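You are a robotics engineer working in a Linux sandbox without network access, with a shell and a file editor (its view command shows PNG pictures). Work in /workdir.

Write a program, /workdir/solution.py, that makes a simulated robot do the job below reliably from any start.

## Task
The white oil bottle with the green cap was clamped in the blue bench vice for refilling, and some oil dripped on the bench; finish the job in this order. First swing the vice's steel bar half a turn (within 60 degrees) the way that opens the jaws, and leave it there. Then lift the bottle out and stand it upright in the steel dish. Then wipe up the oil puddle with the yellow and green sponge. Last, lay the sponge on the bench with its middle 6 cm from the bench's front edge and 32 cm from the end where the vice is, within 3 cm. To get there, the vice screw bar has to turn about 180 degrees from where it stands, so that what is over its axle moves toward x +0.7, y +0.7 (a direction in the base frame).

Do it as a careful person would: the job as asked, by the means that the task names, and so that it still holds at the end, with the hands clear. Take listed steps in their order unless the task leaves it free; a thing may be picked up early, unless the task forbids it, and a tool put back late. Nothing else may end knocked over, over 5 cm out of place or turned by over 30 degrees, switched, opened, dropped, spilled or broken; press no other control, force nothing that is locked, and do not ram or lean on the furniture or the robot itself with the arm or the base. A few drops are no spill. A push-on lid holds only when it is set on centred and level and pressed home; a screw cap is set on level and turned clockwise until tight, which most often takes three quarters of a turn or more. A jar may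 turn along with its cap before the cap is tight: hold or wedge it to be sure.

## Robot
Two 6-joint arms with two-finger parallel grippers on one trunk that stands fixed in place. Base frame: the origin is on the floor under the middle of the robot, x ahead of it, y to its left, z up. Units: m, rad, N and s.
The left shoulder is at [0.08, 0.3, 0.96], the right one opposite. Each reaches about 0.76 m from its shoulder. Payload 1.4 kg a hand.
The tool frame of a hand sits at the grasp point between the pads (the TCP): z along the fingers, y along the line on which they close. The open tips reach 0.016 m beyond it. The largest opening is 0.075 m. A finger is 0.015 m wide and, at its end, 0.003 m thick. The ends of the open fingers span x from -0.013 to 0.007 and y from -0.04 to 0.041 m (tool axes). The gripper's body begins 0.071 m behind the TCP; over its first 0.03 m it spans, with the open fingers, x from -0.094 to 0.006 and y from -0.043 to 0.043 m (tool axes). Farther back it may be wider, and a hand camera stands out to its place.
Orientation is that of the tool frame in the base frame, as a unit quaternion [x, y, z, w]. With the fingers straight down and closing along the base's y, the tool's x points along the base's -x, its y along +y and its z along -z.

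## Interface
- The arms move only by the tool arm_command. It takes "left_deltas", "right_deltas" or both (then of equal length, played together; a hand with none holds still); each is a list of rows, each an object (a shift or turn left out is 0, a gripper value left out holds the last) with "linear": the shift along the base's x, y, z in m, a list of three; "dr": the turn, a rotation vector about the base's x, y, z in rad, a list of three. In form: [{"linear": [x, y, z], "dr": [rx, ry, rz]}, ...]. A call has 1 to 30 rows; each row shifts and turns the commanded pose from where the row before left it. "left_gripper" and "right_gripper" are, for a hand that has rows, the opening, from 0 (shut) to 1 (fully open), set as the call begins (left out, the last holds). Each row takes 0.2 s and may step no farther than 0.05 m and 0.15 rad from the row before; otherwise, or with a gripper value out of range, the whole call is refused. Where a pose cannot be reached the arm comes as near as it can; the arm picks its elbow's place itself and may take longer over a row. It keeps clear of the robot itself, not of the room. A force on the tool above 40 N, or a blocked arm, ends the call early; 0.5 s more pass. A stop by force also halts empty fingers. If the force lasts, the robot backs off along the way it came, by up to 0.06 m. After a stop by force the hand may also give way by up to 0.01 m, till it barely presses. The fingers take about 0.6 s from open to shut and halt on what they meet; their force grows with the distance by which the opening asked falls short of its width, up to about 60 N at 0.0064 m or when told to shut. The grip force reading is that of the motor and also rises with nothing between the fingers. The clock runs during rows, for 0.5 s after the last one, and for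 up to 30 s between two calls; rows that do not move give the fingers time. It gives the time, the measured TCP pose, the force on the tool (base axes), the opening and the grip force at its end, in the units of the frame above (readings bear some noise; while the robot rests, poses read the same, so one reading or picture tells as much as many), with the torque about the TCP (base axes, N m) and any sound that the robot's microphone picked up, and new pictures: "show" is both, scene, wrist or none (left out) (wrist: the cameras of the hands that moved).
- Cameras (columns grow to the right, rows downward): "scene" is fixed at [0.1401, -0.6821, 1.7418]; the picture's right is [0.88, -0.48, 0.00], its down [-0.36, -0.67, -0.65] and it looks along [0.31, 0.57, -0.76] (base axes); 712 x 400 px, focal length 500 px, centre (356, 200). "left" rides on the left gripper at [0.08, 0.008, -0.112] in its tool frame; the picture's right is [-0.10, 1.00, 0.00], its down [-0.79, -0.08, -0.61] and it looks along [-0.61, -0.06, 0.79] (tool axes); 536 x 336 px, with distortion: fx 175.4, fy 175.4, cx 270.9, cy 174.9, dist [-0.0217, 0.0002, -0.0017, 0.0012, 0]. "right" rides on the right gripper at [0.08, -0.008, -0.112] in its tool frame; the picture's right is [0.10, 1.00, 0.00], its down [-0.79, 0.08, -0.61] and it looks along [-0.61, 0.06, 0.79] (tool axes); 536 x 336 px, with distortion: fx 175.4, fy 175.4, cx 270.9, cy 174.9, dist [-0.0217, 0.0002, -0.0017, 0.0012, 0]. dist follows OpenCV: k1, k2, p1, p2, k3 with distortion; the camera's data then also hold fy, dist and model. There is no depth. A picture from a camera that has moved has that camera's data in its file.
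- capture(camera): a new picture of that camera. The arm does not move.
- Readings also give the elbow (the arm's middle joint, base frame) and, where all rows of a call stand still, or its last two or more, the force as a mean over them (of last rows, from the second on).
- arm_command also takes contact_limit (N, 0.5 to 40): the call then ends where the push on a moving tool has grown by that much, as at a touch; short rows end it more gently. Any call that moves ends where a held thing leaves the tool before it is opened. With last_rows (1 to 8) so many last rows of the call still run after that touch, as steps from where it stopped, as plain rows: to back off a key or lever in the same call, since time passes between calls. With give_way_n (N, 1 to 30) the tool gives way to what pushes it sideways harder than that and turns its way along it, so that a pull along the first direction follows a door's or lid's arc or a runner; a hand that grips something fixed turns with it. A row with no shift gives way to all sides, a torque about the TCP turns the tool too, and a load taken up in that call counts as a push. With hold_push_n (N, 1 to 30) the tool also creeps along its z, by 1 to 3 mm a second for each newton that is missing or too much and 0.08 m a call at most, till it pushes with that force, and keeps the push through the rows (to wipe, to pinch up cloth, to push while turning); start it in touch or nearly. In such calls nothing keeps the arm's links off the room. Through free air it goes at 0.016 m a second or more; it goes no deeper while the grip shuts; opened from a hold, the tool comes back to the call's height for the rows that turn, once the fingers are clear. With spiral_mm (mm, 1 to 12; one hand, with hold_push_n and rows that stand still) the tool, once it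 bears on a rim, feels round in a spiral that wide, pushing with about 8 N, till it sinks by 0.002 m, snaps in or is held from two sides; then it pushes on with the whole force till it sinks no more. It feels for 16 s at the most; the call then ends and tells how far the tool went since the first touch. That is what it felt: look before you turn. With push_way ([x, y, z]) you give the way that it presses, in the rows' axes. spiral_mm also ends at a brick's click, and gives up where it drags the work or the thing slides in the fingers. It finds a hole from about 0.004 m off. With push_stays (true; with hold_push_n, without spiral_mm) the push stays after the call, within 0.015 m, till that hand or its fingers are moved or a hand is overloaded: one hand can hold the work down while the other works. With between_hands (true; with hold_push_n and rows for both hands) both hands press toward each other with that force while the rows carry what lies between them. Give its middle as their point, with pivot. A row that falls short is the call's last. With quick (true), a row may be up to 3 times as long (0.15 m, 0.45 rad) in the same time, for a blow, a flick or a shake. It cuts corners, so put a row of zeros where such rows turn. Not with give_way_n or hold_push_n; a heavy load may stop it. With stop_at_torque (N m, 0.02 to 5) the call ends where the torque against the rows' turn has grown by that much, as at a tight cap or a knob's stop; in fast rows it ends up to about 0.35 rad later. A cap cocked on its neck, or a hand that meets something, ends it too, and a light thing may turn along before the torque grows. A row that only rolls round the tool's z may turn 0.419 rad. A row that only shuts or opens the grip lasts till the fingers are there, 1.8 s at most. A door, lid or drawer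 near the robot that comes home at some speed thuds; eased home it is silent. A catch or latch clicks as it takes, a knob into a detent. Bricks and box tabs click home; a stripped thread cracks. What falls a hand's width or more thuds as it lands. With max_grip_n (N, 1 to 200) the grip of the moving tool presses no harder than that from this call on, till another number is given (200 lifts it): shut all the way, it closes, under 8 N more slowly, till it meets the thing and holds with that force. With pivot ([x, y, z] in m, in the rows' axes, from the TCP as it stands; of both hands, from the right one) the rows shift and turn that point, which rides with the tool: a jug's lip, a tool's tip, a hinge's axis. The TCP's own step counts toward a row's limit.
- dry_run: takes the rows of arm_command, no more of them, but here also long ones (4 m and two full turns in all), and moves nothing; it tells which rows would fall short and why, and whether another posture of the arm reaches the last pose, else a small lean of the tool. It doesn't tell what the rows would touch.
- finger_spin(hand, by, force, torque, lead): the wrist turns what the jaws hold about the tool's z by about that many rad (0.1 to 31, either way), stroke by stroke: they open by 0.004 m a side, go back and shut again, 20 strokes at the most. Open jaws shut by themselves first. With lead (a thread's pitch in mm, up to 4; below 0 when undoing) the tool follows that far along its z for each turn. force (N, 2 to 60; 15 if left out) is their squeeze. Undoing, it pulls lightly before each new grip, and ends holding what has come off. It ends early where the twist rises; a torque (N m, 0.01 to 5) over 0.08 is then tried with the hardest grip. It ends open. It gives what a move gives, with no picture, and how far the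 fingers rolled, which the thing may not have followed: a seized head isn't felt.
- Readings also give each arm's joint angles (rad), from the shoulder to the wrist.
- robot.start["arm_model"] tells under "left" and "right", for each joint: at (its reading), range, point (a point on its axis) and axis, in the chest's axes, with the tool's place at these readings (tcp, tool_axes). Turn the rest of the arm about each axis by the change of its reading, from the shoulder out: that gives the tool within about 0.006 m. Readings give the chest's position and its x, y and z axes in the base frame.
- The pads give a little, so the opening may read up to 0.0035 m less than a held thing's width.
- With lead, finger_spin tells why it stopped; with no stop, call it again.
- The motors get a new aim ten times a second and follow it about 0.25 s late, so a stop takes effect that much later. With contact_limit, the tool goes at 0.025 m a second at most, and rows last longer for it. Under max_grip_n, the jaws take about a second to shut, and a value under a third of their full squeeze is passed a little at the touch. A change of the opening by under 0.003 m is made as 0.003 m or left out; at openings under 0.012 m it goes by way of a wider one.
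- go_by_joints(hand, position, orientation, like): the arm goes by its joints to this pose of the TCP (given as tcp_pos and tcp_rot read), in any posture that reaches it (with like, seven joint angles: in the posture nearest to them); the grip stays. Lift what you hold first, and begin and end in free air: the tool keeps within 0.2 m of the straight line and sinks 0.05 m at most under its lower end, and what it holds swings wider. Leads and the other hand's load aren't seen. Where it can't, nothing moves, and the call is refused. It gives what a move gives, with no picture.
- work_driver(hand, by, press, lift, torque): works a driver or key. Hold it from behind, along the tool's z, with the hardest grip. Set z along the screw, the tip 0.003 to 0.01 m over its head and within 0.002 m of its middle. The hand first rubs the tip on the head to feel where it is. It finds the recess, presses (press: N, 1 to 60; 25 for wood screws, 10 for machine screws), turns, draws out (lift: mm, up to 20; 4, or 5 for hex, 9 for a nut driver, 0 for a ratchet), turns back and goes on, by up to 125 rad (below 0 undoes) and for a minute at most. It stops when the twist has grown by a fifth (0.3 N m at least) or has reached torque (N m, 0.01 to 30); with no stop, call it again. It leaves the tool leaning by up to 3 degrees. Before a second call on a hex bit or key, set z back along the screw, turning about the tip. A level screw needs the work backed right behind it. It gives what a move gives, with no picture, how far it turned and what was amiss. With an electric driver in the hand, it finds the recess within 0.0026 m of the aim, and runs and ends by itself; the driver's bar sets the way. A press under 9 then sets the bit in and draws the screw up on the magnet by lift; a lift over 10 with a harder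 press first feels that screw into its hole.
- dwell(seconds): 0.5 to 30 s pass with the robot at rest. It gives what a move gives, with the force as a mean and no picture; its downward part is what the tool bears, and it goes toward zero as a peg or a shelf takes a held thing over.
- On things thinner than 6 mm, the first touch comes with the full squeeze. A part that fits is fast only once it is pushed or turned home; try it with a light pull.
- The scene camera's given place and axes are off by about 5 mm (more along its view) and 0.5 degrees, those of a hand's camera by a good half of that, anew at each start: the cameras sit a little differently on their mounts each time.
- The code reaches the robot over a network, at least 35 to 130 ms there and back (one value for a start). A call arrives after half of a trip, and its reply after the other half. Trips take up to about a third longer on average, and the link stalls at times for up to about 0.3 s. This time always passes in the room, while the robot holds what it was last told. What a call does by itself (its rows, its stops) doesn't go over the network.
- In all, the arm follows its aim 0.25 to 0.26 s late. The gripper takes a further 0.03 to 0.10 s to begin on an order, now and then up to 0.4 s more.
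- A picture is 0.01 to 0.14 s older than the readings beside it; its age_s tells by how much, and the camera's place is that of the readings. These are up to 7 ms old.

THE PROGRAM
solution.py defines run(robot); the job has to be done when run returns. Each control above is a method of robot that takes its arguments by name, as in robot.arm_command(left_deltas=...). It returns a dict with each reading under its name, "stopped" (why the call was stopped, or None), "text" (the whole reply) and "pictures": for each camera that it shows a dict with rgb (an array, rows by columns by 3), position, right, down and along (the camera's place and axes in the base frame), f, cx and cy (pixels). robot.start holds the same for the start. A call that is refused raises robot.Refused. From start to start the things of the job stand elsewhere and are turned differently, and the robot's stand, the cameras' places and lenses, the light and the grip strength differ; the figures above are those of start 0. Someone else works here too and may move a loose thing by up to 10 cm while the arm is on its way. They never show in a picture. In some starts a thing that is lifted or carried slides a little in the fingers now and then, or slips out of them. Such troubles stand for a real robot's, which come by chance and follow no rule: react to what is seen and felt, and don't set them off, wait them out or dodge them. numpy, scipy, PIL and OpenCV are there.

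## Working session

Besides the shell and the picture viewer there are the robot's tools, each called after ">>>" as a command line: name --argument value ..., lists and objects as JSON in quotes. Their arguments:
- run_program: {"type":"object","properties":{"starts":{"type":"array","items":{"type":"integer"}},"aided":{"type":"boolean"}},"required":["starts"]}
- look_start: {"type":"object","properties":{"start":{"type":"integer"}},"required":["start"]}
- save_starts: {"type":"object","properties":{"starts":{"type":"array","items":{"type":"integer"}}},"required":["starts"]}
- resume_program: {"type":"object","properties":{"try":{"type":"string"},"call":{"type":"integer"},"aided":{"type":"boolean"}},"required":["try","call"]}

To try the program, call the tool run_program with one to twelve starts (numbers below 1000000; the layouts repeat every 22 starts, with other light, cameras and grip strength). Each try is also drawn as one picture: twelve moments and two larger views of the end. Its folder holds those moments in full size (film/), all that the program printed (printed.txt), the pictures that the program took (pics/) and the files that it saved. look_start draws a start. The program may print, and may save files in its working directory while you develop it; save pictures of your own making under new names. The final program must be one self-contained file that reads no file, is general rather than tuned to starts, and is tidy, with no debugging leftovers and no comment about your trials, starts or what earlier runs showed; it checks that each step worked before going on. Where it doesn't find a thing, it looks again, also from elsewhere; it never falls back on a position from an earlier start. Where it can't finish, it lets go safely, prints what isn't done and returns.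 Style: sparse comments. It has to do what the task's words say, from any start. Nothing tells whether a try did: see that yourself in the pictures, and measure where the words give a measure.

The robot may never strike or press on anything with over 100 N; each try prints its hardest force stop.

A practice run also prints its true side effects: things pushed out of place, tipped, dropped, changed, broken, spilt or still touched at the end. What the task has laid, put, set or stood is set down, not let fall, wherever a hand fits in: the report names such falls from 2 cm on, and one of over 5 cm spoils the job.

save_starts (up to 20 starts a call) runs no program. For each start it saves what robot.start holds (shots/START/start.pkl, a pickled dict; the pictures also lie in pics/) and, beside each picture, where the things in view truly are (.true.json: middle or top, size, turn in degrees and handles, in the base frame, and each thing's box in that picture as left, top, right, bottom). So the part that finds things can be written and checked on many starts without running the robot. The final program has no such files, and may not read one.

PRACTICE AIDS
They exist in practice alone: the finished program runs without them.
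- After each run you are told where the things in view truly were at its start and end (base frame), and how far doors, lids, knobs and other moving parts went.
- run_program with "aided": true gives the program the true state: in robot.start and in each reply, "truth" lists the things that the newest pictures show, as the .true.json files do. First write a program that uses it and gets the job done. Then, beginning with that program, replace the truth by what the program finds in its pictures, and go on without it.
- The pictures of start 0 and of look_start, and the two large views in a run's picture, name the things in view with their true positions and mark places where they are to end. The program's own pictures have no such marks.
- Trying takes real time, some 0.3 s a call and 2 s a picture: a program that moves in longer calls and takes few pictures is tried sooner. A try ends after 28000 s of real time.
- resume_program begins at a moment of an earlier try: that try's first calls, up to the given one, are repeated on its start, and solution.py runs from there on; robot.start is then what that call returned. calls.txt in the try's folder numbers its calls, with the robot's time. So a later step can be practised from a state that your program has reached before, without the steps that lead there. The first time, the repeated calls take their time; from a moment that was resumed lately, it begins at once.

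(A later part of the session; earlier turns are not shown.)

View /workdir/tmp/v.png

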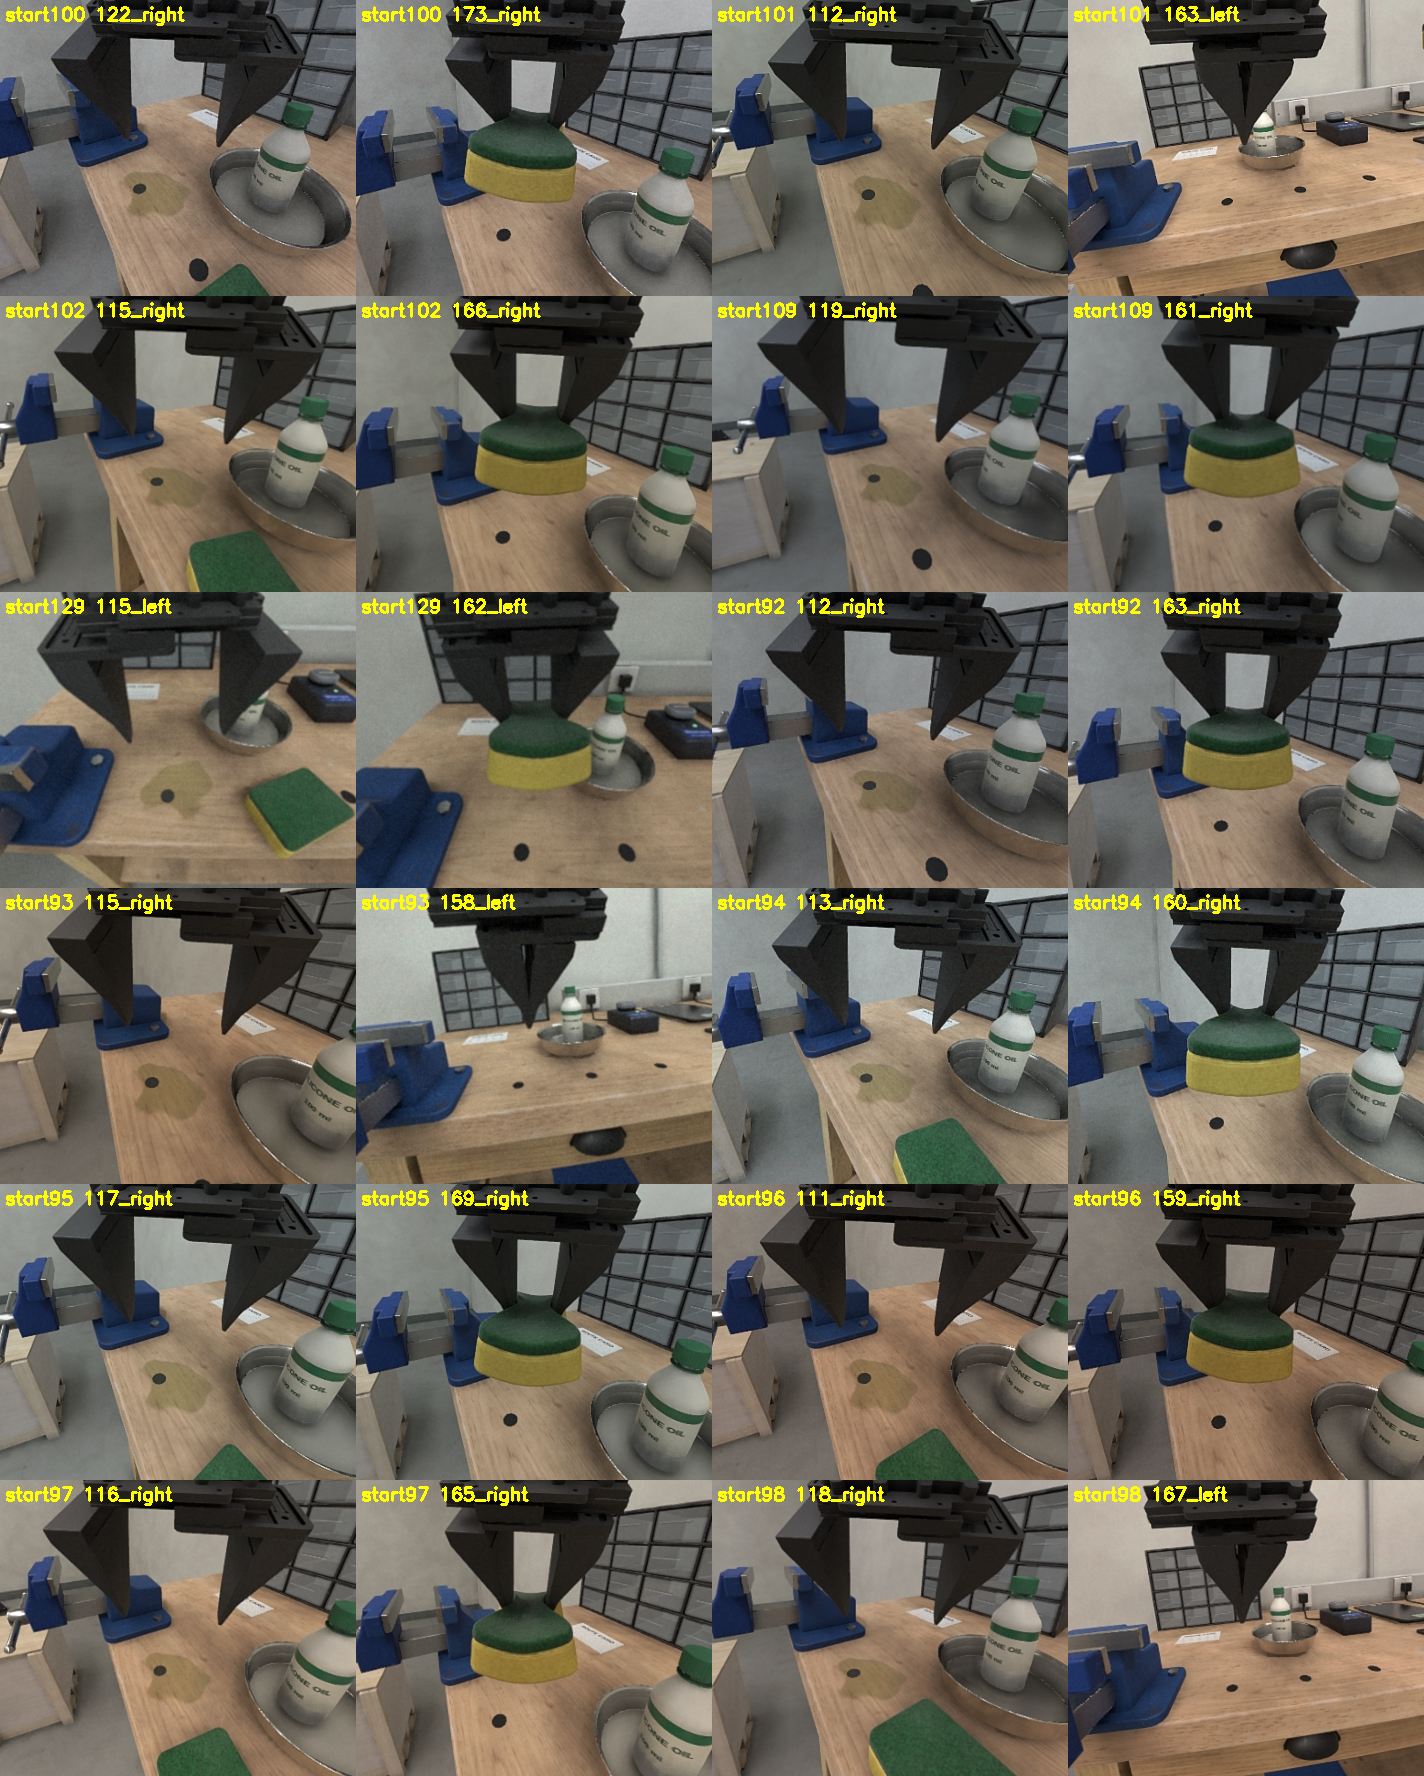

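View /workdir/runs/038_start109/film.png

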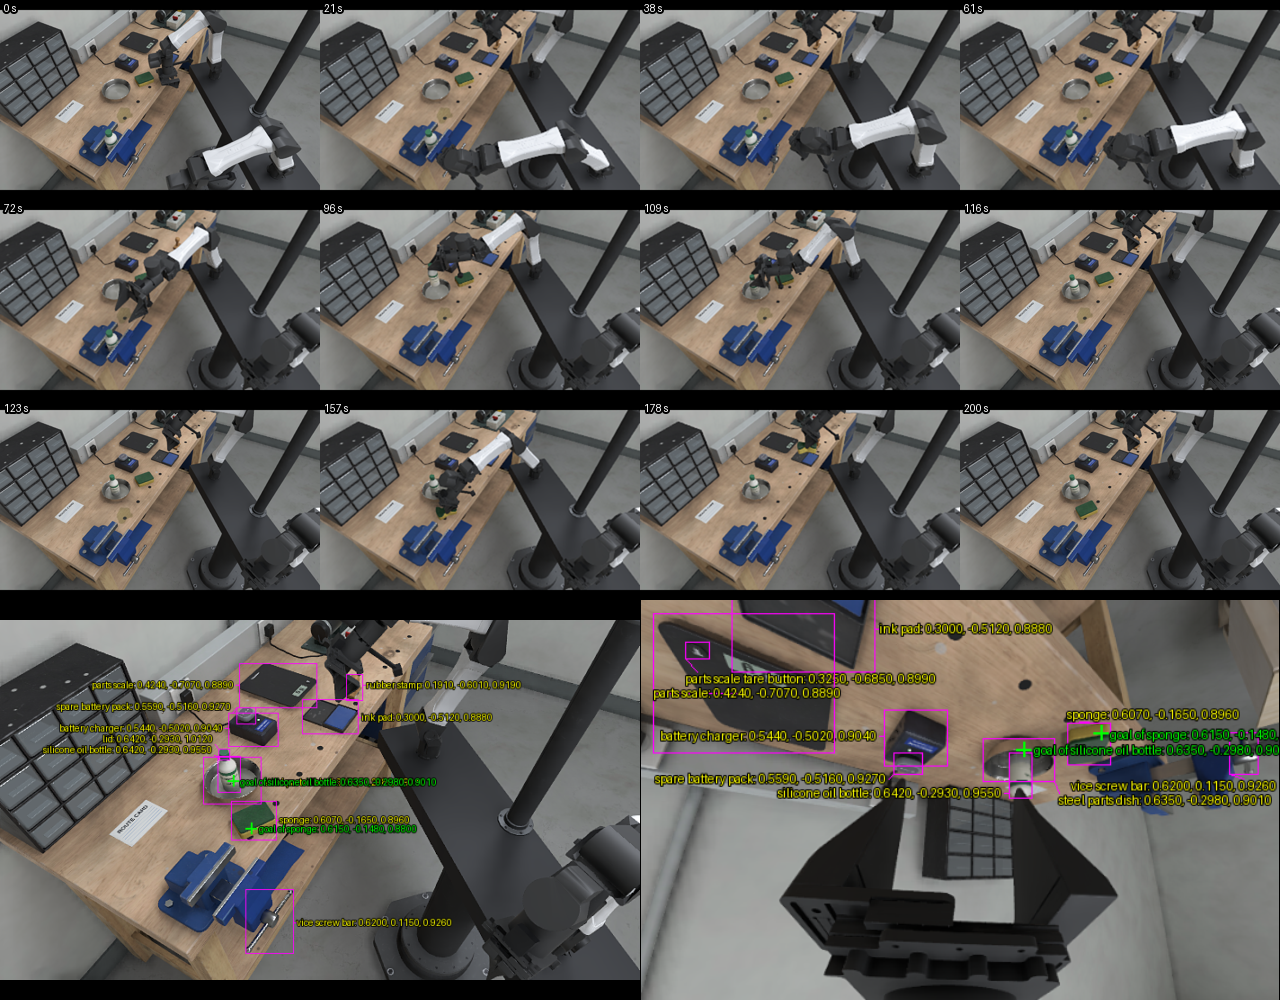

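```bash
cd /workdir; sed -n '1,4p;60,66p' runs/037_start91/calls.txt | cut -c1-170; for d in runs/037_* runs/038_*; do echo -n "$(basename $d): grips=$(grep -c max_grip_n $d/calls.txt) odd=$(grep -ciE 'left the tool|thud|stopped|blocked' $d/calls.txt) handpics=$(ls $d/pics | grep -cE '(left|right).png'); "; done; echo; tail -20 solution.py
```

```text
1 2.0 s arm_command
2 3.6 s arm_command
3 3.7 s dry_run
4 6.7 s arm_command
60 80.5 s arm_command
61 80.6 s capture
62 82.0 s arm_command
63 83.2 s arm_command
64 84.0 s arm_command
65 84.8 s arm_command
66 86.3 s arm_command
037_start112: grips=0 odd=0 handpics=16; 037_start81: grips=0 odd=0 handpics=17; 037_start82: grips=0 odd=0 handpics=17; 037_start83: grips=0 odd=0 handpics=17; 037_start84: grips=0 odd=0 handpics=16; 037_start86: grips=0 odd=0 handpics=17; 037_start87: grips=0 odd=0 handpics=17; 037_start88: grips=0 odd=0 handpics=17; 037_start89: grips=0 odd=0 handpics=17; 037_start91: grips=0 odd=0 handpics=17; 037_start99: grips=0 odd=0 handpics=17; 038_start100: grips=0 odd=0 handpics=17; 038_start101: grips=0 odd=0 handpics=16; 038_start102: grips=0 odd=0 handpics=16; 038_start109: grips=0 odd=0 handpics=16; 038_start129: grips=0 odd=0 handpics=17; 038_start92: grips=0 odd=0 handpics=16; 038_start93: grips=0 odd=0 handpics=16; 038_start94: grips=0 odd=0 handpics=16; 038_start95: grips=0 odd=0 handpics=18; 038_start96: grips=0 odd=0 handpics=16; 038_start97: grips=0 odd=0 handpics=17; 038_start98: grips=0 odd=0 handpics=16; 
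        if self.bench is not None:
            for arm in self.arms:
                self.rest(arm)


def run(robot):
    job = Job(robot)
    steps = [("finding the work", job.survey), ("opening the vice", job.open_vice),
             ("standing the bottle in the dish", job.move_bottle),
             ("wiping up the oil", job.wipe), ("laying the sponge down", job.lay_sponge)]
    for index, (_, step) in enumerate(steps):
        try:
            step()
        except (Failed, robot.Refused) as failure:
            print("Stopped: %s. Not done: %s." % (failure, ", ".join(name for name, _ in steps[index:])))
            break
    try:
        job.let_go()
    except (Failed, Slipped, robot.Refused):
        print("The hands could not be drawn back.")
```

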